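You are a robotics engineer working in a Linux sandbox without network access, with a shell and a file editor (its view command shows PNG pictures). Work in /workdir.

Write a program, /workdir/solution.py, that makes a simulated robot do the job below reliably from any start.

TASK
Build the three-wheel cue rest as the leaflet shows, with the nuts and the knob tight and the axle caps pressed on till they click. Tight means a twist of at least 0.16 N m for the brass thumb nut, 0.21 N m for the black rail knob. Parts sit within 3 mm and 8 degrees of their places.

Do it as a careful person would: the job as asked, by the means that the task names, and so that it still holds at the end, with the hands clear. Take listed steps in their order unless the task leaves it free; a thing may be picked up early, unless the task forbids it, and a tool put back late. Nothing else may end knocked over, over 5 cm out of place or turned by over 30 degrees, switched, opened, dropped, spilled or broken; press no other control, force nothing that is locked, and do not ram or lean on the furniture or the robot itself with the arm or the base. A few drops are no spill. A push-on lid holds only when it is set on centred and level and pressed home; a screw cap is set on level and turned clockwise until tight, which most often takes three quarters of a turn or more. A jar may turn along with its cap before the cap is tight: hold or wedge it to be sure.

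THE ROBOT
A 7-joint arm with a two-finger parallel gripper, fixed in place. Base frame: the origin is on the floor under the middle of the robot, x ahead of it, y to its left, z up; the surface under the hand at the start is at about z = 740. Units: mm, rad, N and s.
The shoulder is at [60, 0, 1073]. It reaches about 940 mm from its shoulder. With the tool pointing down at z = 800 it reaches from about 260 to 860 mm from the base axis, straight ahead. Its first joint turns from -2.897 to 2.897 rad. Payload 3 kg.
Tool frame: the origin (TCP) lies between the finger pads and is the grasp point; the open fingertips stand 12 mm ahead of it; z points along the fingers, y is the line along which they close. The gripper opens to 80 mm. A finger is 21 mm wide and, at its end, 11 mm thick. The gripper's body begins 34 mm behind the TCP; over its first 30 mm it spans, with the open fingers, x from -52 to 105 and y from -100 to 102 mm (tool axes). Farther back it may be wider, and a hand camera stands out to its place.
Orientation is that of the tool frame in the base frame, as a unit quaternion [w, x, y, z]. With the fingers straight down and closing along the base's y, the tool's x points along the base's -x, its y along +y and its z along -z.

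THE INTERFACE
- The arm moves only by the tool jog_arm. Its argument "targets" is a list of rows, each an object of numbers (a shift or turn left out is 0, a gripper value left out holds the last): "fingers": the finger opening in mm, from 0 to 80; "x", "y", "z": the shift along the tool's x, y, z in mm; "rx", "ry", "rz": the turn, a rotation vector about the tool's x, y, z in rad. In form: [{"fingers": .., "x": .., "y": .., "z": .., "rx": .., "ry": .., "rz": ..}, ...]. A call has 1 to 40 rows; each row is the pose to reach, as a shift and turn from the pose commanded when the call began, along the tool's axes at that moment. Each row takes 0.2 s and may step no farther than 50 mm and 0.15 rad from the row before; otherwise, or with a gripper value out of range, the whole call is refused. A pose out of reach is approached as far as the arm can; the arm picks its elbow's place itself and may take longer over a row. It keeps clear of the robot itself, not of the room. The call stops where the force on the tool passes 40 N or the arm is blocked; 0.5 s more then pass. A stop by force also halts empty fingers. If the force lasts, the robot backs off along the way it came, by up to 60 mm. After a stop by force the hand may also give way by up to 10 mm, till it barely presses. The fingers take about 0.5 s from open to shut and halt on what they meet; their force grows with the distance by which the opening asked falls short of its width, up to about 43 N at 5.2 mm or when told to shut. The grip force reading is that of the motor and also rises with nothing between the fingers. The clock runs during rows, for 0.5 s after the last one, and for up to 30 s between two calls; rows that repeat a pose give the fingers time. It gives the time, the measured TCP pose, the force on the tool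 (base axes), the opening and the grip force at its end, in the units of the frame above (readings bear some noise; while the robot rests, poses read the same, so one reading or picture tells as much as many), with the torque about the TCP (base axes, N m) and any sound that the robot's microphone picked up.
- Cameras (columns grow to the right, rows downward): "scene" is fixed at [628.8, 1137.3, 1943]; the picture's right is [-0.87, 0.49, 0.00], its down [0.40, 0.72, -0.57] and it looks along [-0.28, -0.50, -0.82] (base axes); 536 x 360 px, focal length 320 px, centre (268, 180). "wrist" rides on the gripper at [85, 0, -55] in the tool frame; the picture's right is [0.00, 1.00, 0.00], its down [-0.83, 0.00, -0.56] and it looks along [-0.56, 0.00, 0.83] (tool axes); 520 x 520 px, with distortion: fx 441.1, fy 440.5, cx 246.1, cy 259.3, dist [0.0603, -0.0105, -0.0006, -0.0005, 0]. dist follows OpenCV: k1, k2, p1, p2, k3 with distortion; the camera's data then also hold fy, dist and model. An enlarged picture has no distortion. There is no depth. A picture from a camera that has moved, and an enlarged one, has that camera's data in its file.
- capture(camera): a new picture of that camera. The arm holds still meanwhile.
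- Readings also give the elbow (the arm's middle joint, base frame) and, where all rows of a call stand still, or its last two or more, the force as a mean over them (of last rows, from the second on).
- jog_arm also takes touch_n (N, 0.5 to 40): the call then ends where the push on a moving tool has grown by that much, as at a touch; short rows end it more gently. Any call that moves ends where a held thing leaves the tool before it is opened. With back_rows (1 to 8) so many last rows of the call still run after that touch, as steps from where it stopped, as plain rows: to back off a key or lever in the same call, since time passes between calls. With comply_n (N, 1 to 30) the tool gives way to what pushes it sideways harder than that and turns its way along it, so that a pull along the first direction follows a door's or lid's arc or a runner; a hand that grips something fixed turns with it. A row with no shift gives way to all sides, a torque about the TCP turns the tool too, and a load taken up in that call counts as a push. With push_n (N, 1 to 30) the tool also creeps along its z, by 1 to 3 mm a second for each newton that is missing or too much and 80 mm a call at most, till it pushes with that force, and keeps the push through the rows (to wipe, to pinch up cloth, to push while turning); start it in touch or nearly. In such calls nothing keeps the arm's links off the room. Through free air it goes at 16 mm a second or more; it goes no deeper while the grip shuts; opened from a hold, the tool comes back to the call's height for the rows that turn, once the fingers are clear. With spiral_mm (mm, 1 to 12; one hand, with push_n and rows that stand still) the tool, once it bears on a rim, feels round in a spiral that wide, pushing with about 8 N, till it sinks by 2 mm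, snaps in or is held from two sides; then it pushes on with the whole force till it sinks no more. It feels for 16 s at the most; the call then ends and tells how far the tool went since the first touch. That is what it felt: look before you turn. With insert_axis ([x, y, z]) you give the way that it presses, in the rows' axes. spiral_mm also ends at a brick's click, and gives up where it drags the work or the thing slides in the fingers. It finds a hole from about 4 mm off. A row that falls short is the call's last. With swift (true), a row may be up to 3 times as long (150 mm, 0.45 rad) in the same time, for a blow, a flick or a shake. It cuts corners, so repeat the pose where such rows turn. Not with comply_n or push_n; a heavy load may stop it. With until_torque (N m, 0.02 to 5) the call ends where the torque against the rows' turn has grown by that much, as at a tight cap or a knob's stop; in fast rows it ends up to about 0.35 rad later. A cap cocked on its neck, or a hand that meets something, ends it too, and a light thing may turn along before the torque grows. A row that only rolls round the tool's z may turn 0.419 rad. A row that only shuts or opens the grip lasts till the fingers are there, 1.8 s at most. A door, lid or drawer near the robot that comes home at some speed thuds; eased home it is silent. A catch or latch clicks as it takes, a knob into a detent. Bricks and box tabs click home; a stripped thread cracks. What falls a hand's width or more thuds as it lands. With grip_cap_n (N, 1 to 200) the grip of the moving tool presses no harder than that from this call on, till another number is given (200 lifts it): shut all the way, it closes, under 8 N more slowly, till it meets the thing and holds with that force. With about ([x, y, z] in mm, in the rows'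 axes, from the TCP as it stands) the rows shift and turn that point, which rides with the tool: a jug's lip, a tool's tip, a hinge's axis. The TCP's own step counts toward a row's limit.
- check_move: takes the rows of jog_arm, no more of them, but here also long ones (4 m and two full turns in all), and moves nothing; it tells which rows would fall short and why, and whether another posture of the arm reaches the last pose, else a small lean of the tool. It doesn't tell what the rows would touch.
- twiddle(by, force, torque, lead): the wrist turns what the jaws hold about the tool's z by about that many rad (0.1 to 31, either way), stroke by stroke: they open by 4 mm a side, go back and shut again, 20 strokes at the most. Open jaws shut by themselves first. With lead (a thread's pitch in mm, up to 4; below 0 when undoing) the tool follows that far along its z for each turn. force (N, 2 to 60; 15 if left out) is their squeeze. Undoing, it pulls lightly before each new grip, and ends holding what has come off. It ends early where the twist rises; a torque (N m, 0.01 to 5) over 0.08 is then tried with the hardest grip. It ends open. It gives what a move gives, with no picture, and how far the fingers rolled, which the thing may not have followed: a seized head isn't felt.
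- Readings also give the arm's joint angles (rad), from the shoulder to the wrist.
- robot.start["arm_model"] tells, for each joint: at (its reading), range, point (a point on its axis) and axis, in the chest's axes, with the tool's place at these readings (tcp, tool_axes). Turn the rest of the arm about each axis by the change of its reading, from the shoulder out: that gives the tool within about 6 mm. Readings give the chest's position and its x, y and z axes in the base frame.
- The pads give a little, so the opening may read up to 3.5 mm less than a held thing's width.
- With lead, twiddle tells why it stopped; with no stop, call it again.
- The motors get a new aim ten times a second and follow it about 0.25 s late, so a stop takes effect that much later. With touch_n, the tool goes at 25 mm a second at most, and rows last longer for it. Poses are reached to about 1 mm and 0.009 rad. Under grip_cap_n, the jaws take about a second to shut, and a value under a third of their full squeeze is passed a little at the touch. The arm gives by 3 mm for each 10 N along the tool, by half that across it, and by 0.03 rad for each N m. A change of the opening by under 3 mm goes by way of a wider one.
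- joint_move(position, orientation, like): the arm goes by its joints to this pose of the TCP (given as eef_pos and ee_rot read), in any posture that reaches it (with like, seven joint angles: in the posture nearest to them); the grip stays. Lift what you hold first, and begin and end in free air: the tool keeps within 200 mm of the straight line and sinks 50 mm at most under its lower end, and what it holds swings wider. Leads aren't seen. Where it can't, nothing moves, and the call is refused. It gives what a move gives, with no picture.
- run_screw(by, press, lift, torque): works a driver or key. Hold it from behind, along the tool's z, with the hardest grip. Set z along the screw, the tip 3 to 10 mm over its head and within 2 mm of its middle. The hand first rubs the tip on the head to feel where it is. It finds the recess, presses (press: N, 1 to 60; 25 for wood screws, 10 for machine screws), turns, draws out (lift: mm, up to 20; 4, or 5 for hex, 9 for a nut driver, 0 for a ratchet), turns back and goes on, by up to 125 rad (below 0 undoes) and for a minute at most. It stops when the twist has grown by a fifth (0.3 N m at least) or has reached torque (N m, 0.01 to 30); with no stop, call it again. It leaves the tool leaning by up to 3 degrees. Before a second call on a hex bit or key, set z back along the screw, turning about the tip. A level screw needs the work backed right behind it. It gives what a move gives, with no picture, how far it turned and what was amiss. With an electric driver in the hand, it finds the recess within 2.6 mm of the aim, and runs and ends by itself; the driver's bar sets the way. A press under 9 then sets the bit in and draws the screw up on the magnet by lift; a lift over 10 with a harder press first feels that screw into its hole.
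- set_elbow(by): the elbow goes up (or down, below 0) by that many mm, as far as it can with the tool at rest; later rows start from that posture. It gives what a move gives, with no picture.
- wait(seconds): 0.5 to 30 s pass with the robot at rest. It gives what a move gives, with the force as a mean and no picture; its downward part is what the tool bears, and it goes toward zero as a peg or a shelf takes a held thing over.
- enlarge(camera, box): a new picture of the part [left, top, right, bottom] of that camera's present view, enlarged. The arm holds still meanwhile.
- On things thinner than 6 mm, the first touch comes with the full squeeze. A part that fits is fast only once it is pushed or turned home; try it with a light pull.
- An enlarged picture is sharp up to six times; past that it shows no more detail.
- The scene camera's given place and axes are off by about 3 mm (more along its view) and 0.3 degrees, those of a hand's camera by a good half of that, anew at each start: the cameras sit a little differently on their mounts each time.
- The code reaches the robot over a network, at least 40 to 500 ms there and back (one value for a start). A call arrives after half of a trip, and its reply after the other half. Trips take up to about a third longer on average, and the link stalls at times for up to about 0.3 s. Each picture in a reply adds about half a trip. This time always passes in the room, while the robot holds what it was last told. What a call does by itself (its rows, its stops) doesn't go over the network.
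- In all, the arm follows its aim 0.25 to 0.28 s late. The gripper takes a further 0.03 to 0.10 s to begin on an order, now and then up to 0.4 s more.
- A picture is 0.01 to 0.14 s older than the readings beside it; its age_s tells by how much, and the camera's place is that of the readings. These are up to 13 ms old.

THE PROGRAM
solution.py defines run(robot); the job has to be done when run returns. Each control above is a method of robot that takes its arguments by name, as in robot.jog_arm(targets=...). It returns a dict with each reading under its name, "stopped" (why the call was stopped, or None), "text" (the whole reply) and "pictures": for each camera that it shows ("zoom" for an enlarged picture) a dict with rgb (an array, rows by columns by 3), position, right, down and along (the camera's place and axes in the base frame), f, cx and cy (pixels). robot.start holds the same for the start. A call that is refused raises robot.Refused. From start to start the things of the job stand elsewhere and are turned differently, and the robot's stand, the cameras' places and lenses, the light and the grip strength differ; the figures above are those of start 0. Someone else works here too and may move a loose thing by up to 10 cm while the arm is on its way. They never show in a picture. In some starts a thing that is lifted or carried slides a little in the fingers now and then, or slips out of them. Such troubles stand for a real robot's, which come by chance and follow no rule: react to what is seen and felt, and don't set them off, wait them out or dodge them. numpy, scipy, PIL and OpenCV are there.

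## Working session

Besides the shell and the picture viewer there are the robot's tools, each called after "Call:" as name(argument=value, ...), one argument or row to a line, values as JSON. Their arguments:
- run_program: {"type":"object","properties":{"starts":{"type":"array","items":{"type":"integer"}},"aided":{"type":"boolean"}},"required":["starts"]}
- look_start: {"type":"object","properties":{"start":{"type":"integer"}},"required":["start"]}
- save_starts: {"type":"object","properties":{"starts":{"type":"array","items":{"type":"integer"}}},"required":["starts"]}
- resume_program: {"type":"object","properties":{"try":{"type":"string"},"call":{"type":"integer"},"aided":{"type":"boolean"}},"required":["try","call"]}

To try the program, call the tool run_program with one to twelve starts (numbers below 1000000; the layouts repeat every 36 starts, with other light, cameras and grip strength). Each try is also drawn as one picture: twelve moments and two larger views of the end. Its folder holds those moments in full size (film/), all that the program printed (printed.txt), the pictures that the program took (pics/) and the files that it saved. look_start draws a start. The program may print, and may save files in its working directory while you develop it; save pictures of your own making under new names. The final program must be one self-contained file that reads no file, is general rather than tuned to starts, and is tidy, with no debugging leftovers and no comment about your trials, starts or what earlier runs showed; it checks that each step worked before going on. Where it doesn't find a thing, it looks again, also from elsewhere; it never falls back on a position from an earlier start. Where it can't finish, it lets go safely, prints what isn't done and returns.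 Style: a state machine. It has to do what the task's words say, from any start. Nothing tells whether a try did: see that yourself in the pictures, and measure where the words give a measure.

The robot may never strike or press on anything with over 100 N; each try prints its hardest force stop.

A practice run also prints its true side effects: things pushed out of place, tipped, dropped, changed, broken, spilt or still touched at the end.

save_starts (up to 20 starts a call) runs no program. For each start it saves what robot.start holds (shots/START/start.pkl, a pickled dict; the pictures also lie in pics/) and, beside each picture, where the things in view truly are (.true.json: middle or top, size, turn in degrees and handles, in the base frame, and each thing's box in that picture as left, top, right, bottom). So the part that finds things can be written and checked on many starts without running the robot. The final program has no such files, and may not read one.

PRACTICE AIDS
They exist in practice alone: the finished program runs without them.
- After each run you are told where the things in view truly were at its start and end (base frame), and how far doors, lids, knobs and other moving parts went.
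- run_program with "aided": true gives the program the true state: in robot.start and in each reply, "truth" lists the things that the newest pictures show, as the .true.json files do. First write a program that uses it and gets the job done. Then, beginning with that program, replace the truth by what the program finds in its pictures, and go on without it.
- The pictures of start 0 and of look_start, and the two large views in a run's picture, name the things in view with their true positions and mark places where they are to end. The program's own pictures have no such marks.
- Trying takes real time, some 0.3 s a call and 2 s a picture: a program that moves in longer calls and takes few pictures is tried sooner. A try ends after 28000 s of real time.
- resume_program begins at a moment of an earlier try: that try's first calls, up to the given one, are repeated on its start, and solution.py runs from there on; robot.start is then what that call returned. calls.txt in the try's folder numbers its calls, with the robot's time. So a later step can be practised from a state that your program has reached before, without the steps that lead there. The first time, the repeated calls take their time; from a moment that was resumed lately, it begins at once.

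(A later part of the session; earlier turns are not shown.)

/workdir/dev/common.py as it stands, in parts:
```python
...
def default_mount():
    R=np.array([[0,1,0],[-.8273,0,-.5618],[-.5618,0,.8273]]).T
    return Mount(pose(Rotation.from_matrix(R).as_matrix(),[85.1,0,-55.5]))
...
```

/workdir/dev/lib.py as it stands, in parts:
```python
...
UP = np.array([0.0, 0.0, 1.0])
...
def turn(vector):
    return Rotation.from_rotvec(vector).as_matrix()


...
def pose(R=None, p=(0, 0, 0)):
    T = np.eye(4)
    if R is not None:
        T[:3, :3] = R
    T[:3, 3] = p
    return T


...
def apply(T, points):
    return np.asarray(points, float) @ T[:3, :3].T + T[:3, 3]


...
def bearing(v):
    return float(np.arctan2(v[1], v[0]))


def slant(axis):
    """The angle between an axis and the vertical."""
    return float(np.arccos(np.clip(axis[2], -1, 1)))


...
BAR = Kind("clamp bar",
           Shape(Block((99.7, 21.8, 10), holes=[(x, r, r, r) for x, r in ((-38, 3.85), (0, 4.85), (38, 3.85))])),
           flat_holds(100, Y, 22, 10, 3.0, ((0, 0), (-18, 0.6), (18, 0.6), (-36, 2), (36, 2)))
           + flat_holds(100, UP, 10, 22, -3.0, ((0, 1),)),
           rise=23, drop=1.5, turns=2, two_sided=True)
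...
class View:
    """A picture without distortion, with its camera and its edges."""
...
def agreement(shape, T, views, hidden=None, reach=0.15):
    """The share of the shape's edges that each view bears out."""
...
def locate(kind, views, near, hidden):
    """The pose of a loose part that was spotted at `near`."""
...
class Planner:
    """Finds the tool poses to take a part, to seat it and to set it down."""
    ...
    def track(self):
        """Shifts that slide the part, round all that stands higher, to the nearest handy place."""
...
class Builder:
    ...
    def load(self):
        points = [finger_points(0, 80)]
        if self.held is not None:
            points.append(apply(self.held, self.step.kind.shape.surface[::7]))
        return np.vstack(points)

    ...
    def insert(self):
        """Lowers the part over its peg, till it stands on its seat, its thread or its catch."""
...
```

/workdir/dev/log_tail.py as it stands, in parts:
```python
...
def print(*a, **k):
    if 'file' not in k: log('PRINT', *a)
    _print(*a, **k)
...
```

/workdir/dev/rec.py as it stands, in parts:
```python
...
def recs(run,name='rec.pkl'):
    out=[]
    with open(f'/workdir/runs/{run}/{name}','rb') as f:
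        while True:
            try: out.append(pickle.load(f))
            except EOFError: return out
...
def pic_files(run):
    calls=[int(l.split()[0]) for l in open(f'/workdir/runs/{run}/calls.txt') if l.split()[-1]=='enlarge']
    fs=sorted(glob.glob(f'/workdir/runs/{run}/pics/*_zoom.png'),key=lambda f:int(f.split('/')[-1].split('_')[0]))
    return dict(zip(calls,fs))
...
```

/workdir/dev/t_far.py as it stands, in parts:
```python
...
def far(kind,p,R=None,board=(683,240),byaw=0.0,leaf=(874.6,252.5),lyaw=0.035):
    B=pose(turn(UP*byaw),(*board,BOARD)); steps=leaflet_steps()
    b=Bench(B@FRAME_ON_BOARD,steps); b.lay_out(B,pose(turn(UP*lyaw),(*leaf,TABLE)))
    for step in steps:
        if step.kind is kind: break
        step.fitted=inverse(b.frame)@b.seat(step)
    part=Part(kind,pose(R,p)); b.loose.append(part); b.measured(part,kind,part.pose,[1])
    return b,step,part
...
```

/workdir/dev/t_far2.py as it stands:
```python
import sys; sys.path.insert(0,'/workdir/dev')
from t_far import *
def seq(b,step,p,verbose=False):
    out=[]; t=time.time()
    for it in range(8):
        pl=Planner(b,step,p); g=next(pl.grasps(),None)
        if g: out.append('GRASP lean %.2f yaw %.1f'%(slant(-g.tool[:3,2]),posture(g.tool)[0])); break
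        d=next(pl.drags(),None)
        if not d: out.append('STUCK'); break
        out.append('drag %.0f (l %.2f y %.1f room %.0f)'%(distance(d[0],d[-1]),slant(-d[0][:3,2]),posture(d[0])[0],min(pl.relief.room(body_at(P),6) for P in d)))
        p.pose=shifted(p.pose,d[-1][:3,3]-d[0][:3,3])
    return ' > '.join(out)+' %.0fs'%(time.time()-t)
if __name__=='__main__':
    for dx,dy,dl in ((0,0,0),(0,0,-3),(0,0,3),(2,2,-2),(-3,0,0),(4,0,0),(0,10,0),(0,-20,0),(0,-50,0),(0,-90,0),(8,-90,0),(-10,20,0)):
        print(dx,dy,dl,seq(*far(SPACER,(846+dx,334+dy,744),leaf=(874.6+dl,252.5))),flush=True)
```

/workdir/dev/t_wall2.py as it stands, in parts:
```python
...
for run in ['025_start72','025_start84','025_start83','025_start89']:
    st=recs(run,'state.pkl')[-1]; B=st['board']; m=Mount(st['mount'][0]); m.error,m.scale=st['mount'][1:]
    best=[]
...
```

View /workdir/tmp/m.png

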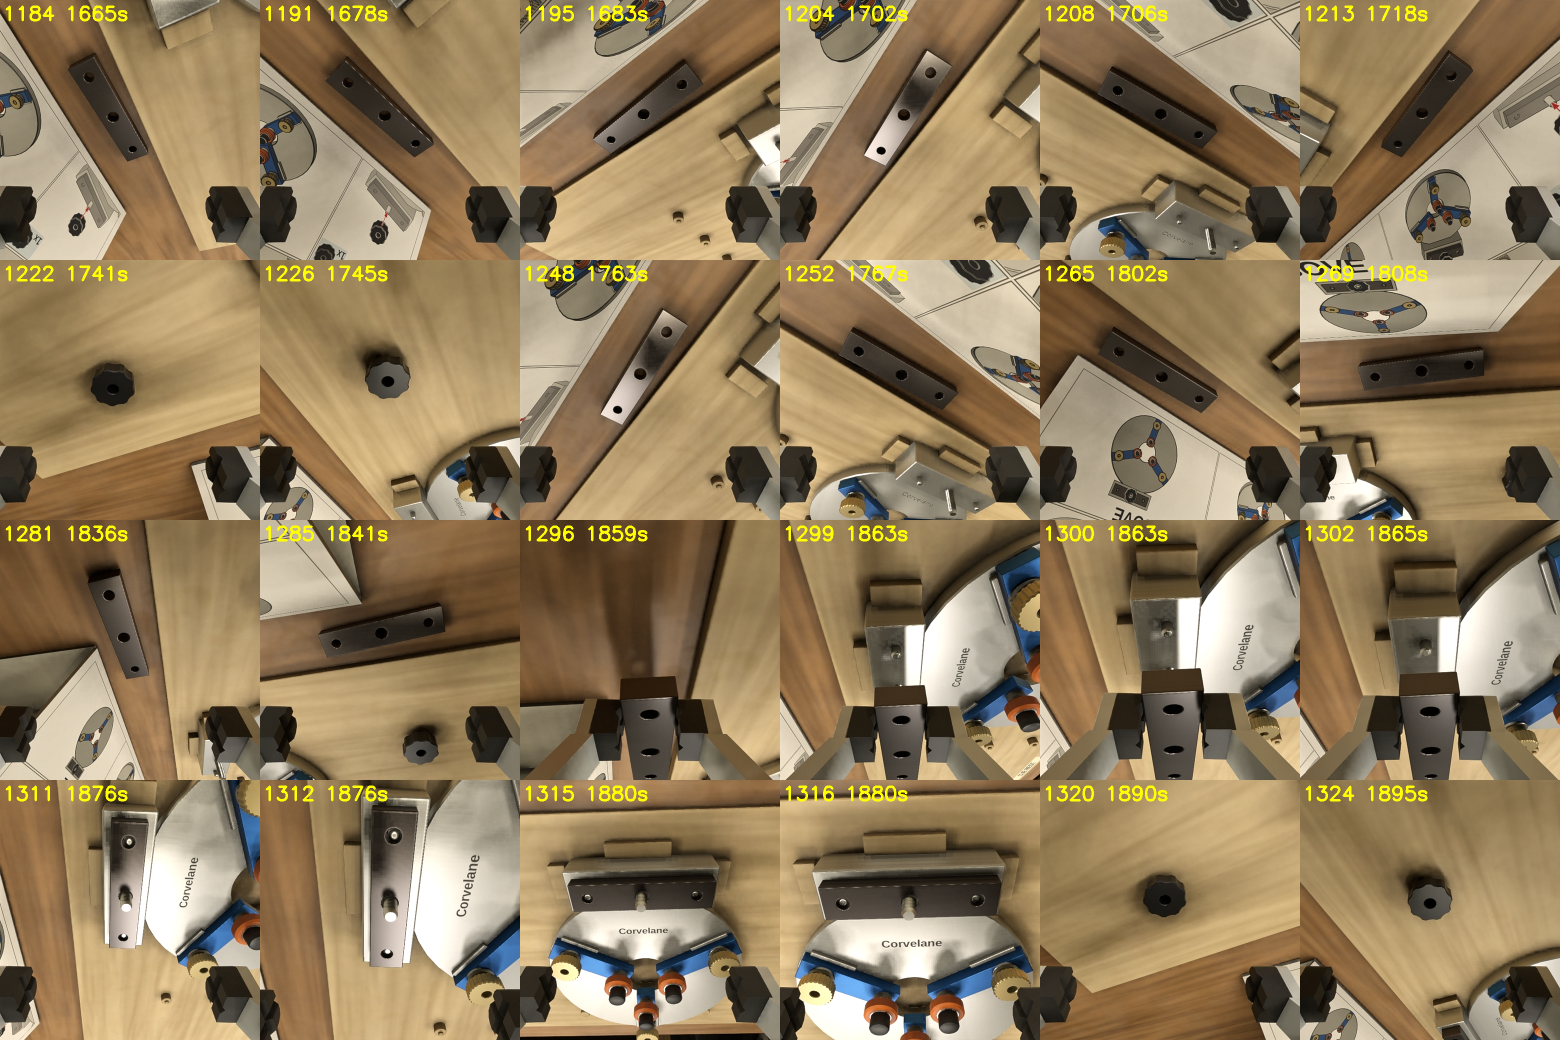

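```bash
cd /workdir && export OMP_NUM_THREADS=1 OPENBLAS_NUM_THREADS=1 && cat > tmp/q3.py <<'E'
import sys; sys.path.insert(0,'/workdir/dev')
from t_far2 import *
st=recs('024_start59','state.pkl')[-1]; B,L=st['board'],st['leaflet']; print(B[:3,3],bearing(B[:3,0]),L[:3,3],bearing(L[:3,0]))
run='028_start167'; m=default_mount(); F=pic_files(run)
def view(c):
    p=json.load(open(F[c].replace('.png','.json'))); p['rgb']=cv2.imread(F[c])[...,::-1]
    m=default_mount(); return View(p,m,80)
for cs in ((1181,1185),(1192,1196),(1205,1209),(1249,1253)):
    vs=[view(c) for c in cs]
    T=locate(BAR,vs,pose(turn(UP*1.7),(742,330,752)),behind_fingers)
    print(cs,T[:3,3],'yaw %.2f tilt %.1f'%(bearing(T[:3,0]),np.degrees(slant(T[:3,2]))),agreement(BAR.shape,T,vs))
    for dx in (-1.5,0,1.5):
        b,step,p=far(BAR,T[:3,3]+[dx,0,0],T[:3,:3],board=B[:2,3],byaw=bearing(B[:3,0]),leaf=L[:2,3],lyaw=bearing(L[:3,0]))
        tr=Planner(b,step,p).track()
        print('   ',dx,len(tr),tr[-1],seq(b,step,p),flush=True)
E
timeout 570 python3 tmp/q3.py
```

```text
[582.291 238.845 748.976] 0.0003121892360033602 [775.272 265.904 739.742] -0.01968782525978097
(1181, 1185) [749.197 323.827 766.682] yaw 1.69 tilt 41.5 [0.457 0.129]
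    -1.5 74 [   8.091 -291.997    0.   ] drag 232 (l 0.20 y -0.4 room 24) > drag 64 (l 0.20 y -0.1 room 15) > GRASP lean 0.36 yaw 1.7 11s
    0 74 [   8.091 -291.997    0.   ] drag 232 (l 0.20 y -0.4 room 29) > drag 57 (l 0.20 y -0.1 room 18) > STUCK 16s
    1.5 73 [   4.09  -287.999    0.   ] drag 232 (l 0.20 y -0.4 room 26) > drag 64 (l 0.20 y -0.1 room 18) > GRASP lean 0.36 yaw 1.7 10s
(1192, 1196) [753.145 339.846 766.306] yaw 1.59 tilt 21.1 [0.091 0.309]
    -1.5 89 [   8.11  -351.997    0.   ] drag 232 (l 0.00 y -0.5 room 18) > drag 112 (l 0.00 y -0.2 room 16) > GRASP lean 0.37 yaw 1.6 13s
    0 77 [   4.094 -299.999    0.   ] drag 232 (l 0.00 y -0.5 room 15) > drag 69 (l 0.20 y -0.2 room 8) > GRASP lean 0.46 yaw 1.6 12s
    1.5 83 [   4.101 -323.999    0.   ] drag 232 (l 0.00 y -0.5 room 12) > drag 93 (l 0.00 y -0.2 room 18) > GRASP lean 0.38 yaw 1.6 13s
(1205, 1209) [748.804 336.814 763.354] yaw 1.68 tilt 33.0 [0.168 0.291]
    -1.5 77 [   8.095 -303.997    0.   ] drag 232 (l 0.00 y -0.5 room 17) > drag 72 (l 0.00 y -0.2 room 7) > GRASP lean 0.34 yaw 1.6 9s
    0 77 [   8.095 -303.997    0.   ] drag 232 (l 0.00 y -0.5 room 20) > drag 69 (l 0.20 y -0.1 room 11) > GRASP lean 0.54 yaw 1.5 11s
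    1.5 79 [   4.097 -311.999    0.   ] drag 232 (l 0.00 y -0.5 room 18) > drag 72 (l 0.00 y -0.2 room 9) > GRASP lean 0.34 yaw 1.6 10s
(1249, 1253) [748.531 343.389 747.258] yaw 1.66 tilt 5.1 [0.334 0.279]
    -1.5 80 [   8.099 -315.997    0.   ] drag 232 (l 0.20 y -0.5 room 6) > drag 88 (l 0.20 y -0.2 room 8) > GRASP lean 0.08 yaw 1.7 12s
    0 78 [   8.095 -303.997    0.   ] drag 232 (l 0.20 y -0.5 room 10) > drag 81 (l 0.30 y -0.2 room 11) > GRASP lean 0.17 yaw 1.7 12s
    1.5 78 [   8.095 -303.997    0.   ] drag 232 (l 0.20 y -0.5 room 9) > drag 80 (l 0.30 y -0.2 room 17) > GRASP lean 0.17 yaw 1.6 11s
```

```bash
cd /workdir && export OMP_NUM_THREADS=1 OPENBLAS_NUM_THREADS=1 && cat > tmp/q4.py <<'E'
import sys; sys.path.insert(0,'/workdir/dev')
from t_far2 import *
k=int(sys.argv[1])
cases=[(yaw,gap,z,tilt) for yaw in (0.07,0.11,0.15) for gap in (-1.5,0,1.5) for z,tilt in ((745,0),(746.5,0.08),(749,0.2))]
for yaw,gap,z,tilt in cases[k::2]:
    R=turn(UP*(np.pi/2+yaw))@turn(X*-tilt)
    x=722.3+gap-apply(pose(R),BAR.shape.surface)[:,0].min()
    b,step,p=far(BAR,(x,335,z),R,board=(582.3,238.8),leaf=(775.3,265.9),lyaw=-0.02)
    tr=Planner(b,step,p).track()
    print(yaw,gap,z,tilt,'x %.0f'%x,len(tr),tr[-1],seq(b,step,p),flush=True)
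E
(timeout 500 python3 tmp/q4.py 0 > tmp/n0.txt 2>&1 &); timeout 500 python3 tmp/q4.py 1 > tmp/n1.txt 2>&1; sleep 20; sort tmp/n0.txt tmp/n1.txt | cut -c1-200
```

```text
0.07 -1.5 745 0 x 735 80 [  24. -308.    0.] drag 228 (l 0.20 y -0.5 room 3) > drag 80 (l 0.30 y -0.2 room 23) > GRASP lean 0.08 yaw 1.6 9s
0.07 -1.5 746.5 0.08 x 736 13 [-48.  40.   0.] drag 62 (l 0.00 y -0.5 room 16) > drag 18 (l 0.00 y 1.0 room 14) > drag 18 (l 0.00 y 1.0 room 32) > drag 18 (l 0.00 y 1.0 room 32) > drag 16 (l 0.00 y 1.
0.07 -1.5 749 0.2 x 736 77 [  20. -304.    0.] drag 232 (l 0.00 y -0.5 room 3) > drag 69 (l 0.30 y -0.1 room 14) > GRASP lean 0.08 yaw 1.6 11s
0.07 0 745 0 x 737 77 [  20. -304.    0.] drag 232 (l 0.20 y -0.5 room 8) > drag 64 (l 0.20 y -0.1 room 4) > GRASP lean 0.12 yaw 1.6 14s
0.07 0 746.5 0.08 x 737 77 [  20. -304.    0.] drag 232 (l 0.20 y -0.5 room 9) > drag 64 (l 0.20 y -0.1 room 4) > GRASP lean 0.04 yaw 1.6 13s
0.07 0 749 0.2 x 737 78 [  20. -304.    0.] drag 232 (l 0.20 y -0.5 room 12) > drag 69 (l 0.30 y -0.1 room 9) > GRASP lean 0.08 yaw 1.6 14s
0.07 1.5 745 0 x 738 78 [  20. -304.    0.] drag 232 (l 0.20 y -0.5 room 5) > drag 69 (l 0.20 y -0.1 room 5) > GRASP lean 0.00 yaw 1.6 15s
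0.07 1.5 746.5 0.08 x 739 78 [  20. -304.    0.] drag 232 (l 0.20 y -0.5 room 6) > drag 69 (l 0.20 y -0.1 room 6) > GRASP lean 0.08 yaw 1.6 16s
0.07 1.5 749 0.2 x 739 78 [  20. -304.    0.] drag 232 (l 0.20 y -0.5 room 8) > drag 64 (l 0.20 y -0.1 room 4) > GRASP lean 0.08 yaw 1.6 17s
0.11 -1.5 745 0 x 737 78 [  20. -304.    0.] drag 228 (l 0.30 y -0.5 room 4) > drag 72 (l 0.30 y -0.2 room 15) > GRASP lean 0.00 yaw 1.7 16s
0.11 -1.5 746.5 0.08 x 737 77 [  20. -304.    0.] drag 232 (l 0.20 y -0.5 room 9) > drag 64 (l 0.20 y -0.1 room 4) > GRASP lean 0.08 yaw 1.7 17s
0.11 -1.5 749 0.2 x 738 78 [  20. -304.    0.] drag 232 (l 0.20 y -0.5 room 9) > drag 64 (l 0.20 y -0.1 room 7) > GRASP lean 0.08 yaw 1.7 16s
0.11 0 745 0 x 739 76 [  16. -300.    0.] drag 232 (l 0.20 y -0.5 room 3) > drag 72 (l 0.30 y -0.1 room 22) > GRASP lean 0.00 yaw 1.7 15s
0.11 0 746.5 0.08 x 739 76 [  16. -300.    0.] drag 232 (l 0.20 y -0.5 room 5) > drag 72 (l 0.30 y -0.1 room 23) > GRASP lean 0.08 yaw 1.7 16s
0.11 0 749 0.2 x 739 76 [  16. -300.    0.] drag 232 (l 0.20 y -0.5 room 7) > drag 72 (l 0.30 y -0.1 room 23) > GRASP lean 0.08 yaw 1.7 15s
0.11 1.5 745 0 x 740 77 [  16. -300.    0.] drag 232 (l 0.30 y -0.5 room 4) > drag 72 (l 0.30 y -0.1 room 19) > GRASP lean 0.00 yaw 1.7 14s
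0.11 1.5 746.5 0.08 x 740 77 [  16. -300.    0.] drag 224 (l 0.20 y -0.5 room 3) > drag 72 (l 0.20 y -0.2 room 5) > GRASP lean 0.17 yaw 1.7 16s
0.11 1.5 749 0.2 x 741 77 [  16. -300.    0.] drag 232 (l 0.20 y -0.5 room 11) > drag 69 (l 0.30 y -0.1 room 12) > GRASP lean 0.08 yaw 1.7 17s
0.15 -1.5 745 0 x 739 79 [  16. -312.    0.] drag 232 (l 0.20 y -0.5 room 3) > drag 72 (l 0.30 y -0.1 room 19) > GRASP lean 0.00 yaw 1.7 15s
0.15 -1.5 746.5 0.08 x 739 79 [  16. -312.    0.] drag 232 (l 0.20 y -0.5 room 13) > drag 81 (l 0.20 y -0.1 room 6) > GRASP lean 0.08 yaw 1.7 12s
0.15 -1.5 749 0.2 x 740 79 [  16. -312.    0.] drag 232 (l 0.00 y -0.5 room 5) > drag 81 (l 0.20 y -0.1 room 9) > GRASP lean 0.17 yaw 1.7 19s
0.15 0 745 0 x 741 79 [  16. -312.    0.] drag 232 (l 0.20 y -0.5 room 9) > drag 81 (l 0.20 y -0.1 room 4) > GRASP lean 0.15 yaw 1.7 14s
0.15 0 746.5 0.08 x 741 79 [  16. -312.    0.] drag 232 (l 0.20 y -0.5 room 9) > drag 81 (l 0.20 y -0.1 room 5) > GRASP lean 0.08 yaw 1.7 15s
0.15 0 749 0.2 x 741 79 [  16. -312.    0.] drag 232 (l 0.20 y -0.5 room 11) > drag 81 (l 0.20 y -0.1 room 6) > GRASP lean 0.22 yaw 1.7 16s
0.15 1.5 745 0 x 742 78 [  12. -308.    0.] drag 232 (l 0.20 y -0.5 room 5) > drag 72 (l 0.30 y -0.1 room 22) > GRASP lean 0.00 yaw 1.7 14s
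0.15 1.5 746.5 0.08 x 742 78 [  12. -308.    0.] drag 232 (l 0.20 y -0.5 room 6) > drag 72 (l 0.30 y -0.1 room 20) > GRASP lean 0.08 yaw 1.7 14s
0.15 1.5 749 0.2 x 743 78 [  12. -308.    0.] drag 232 (l 0.20 y -0.5 room 7) > drag 72 (l 0.20 y -0.1 room 4) > GRASP lean 0.08 yaw 1.7 15s
```

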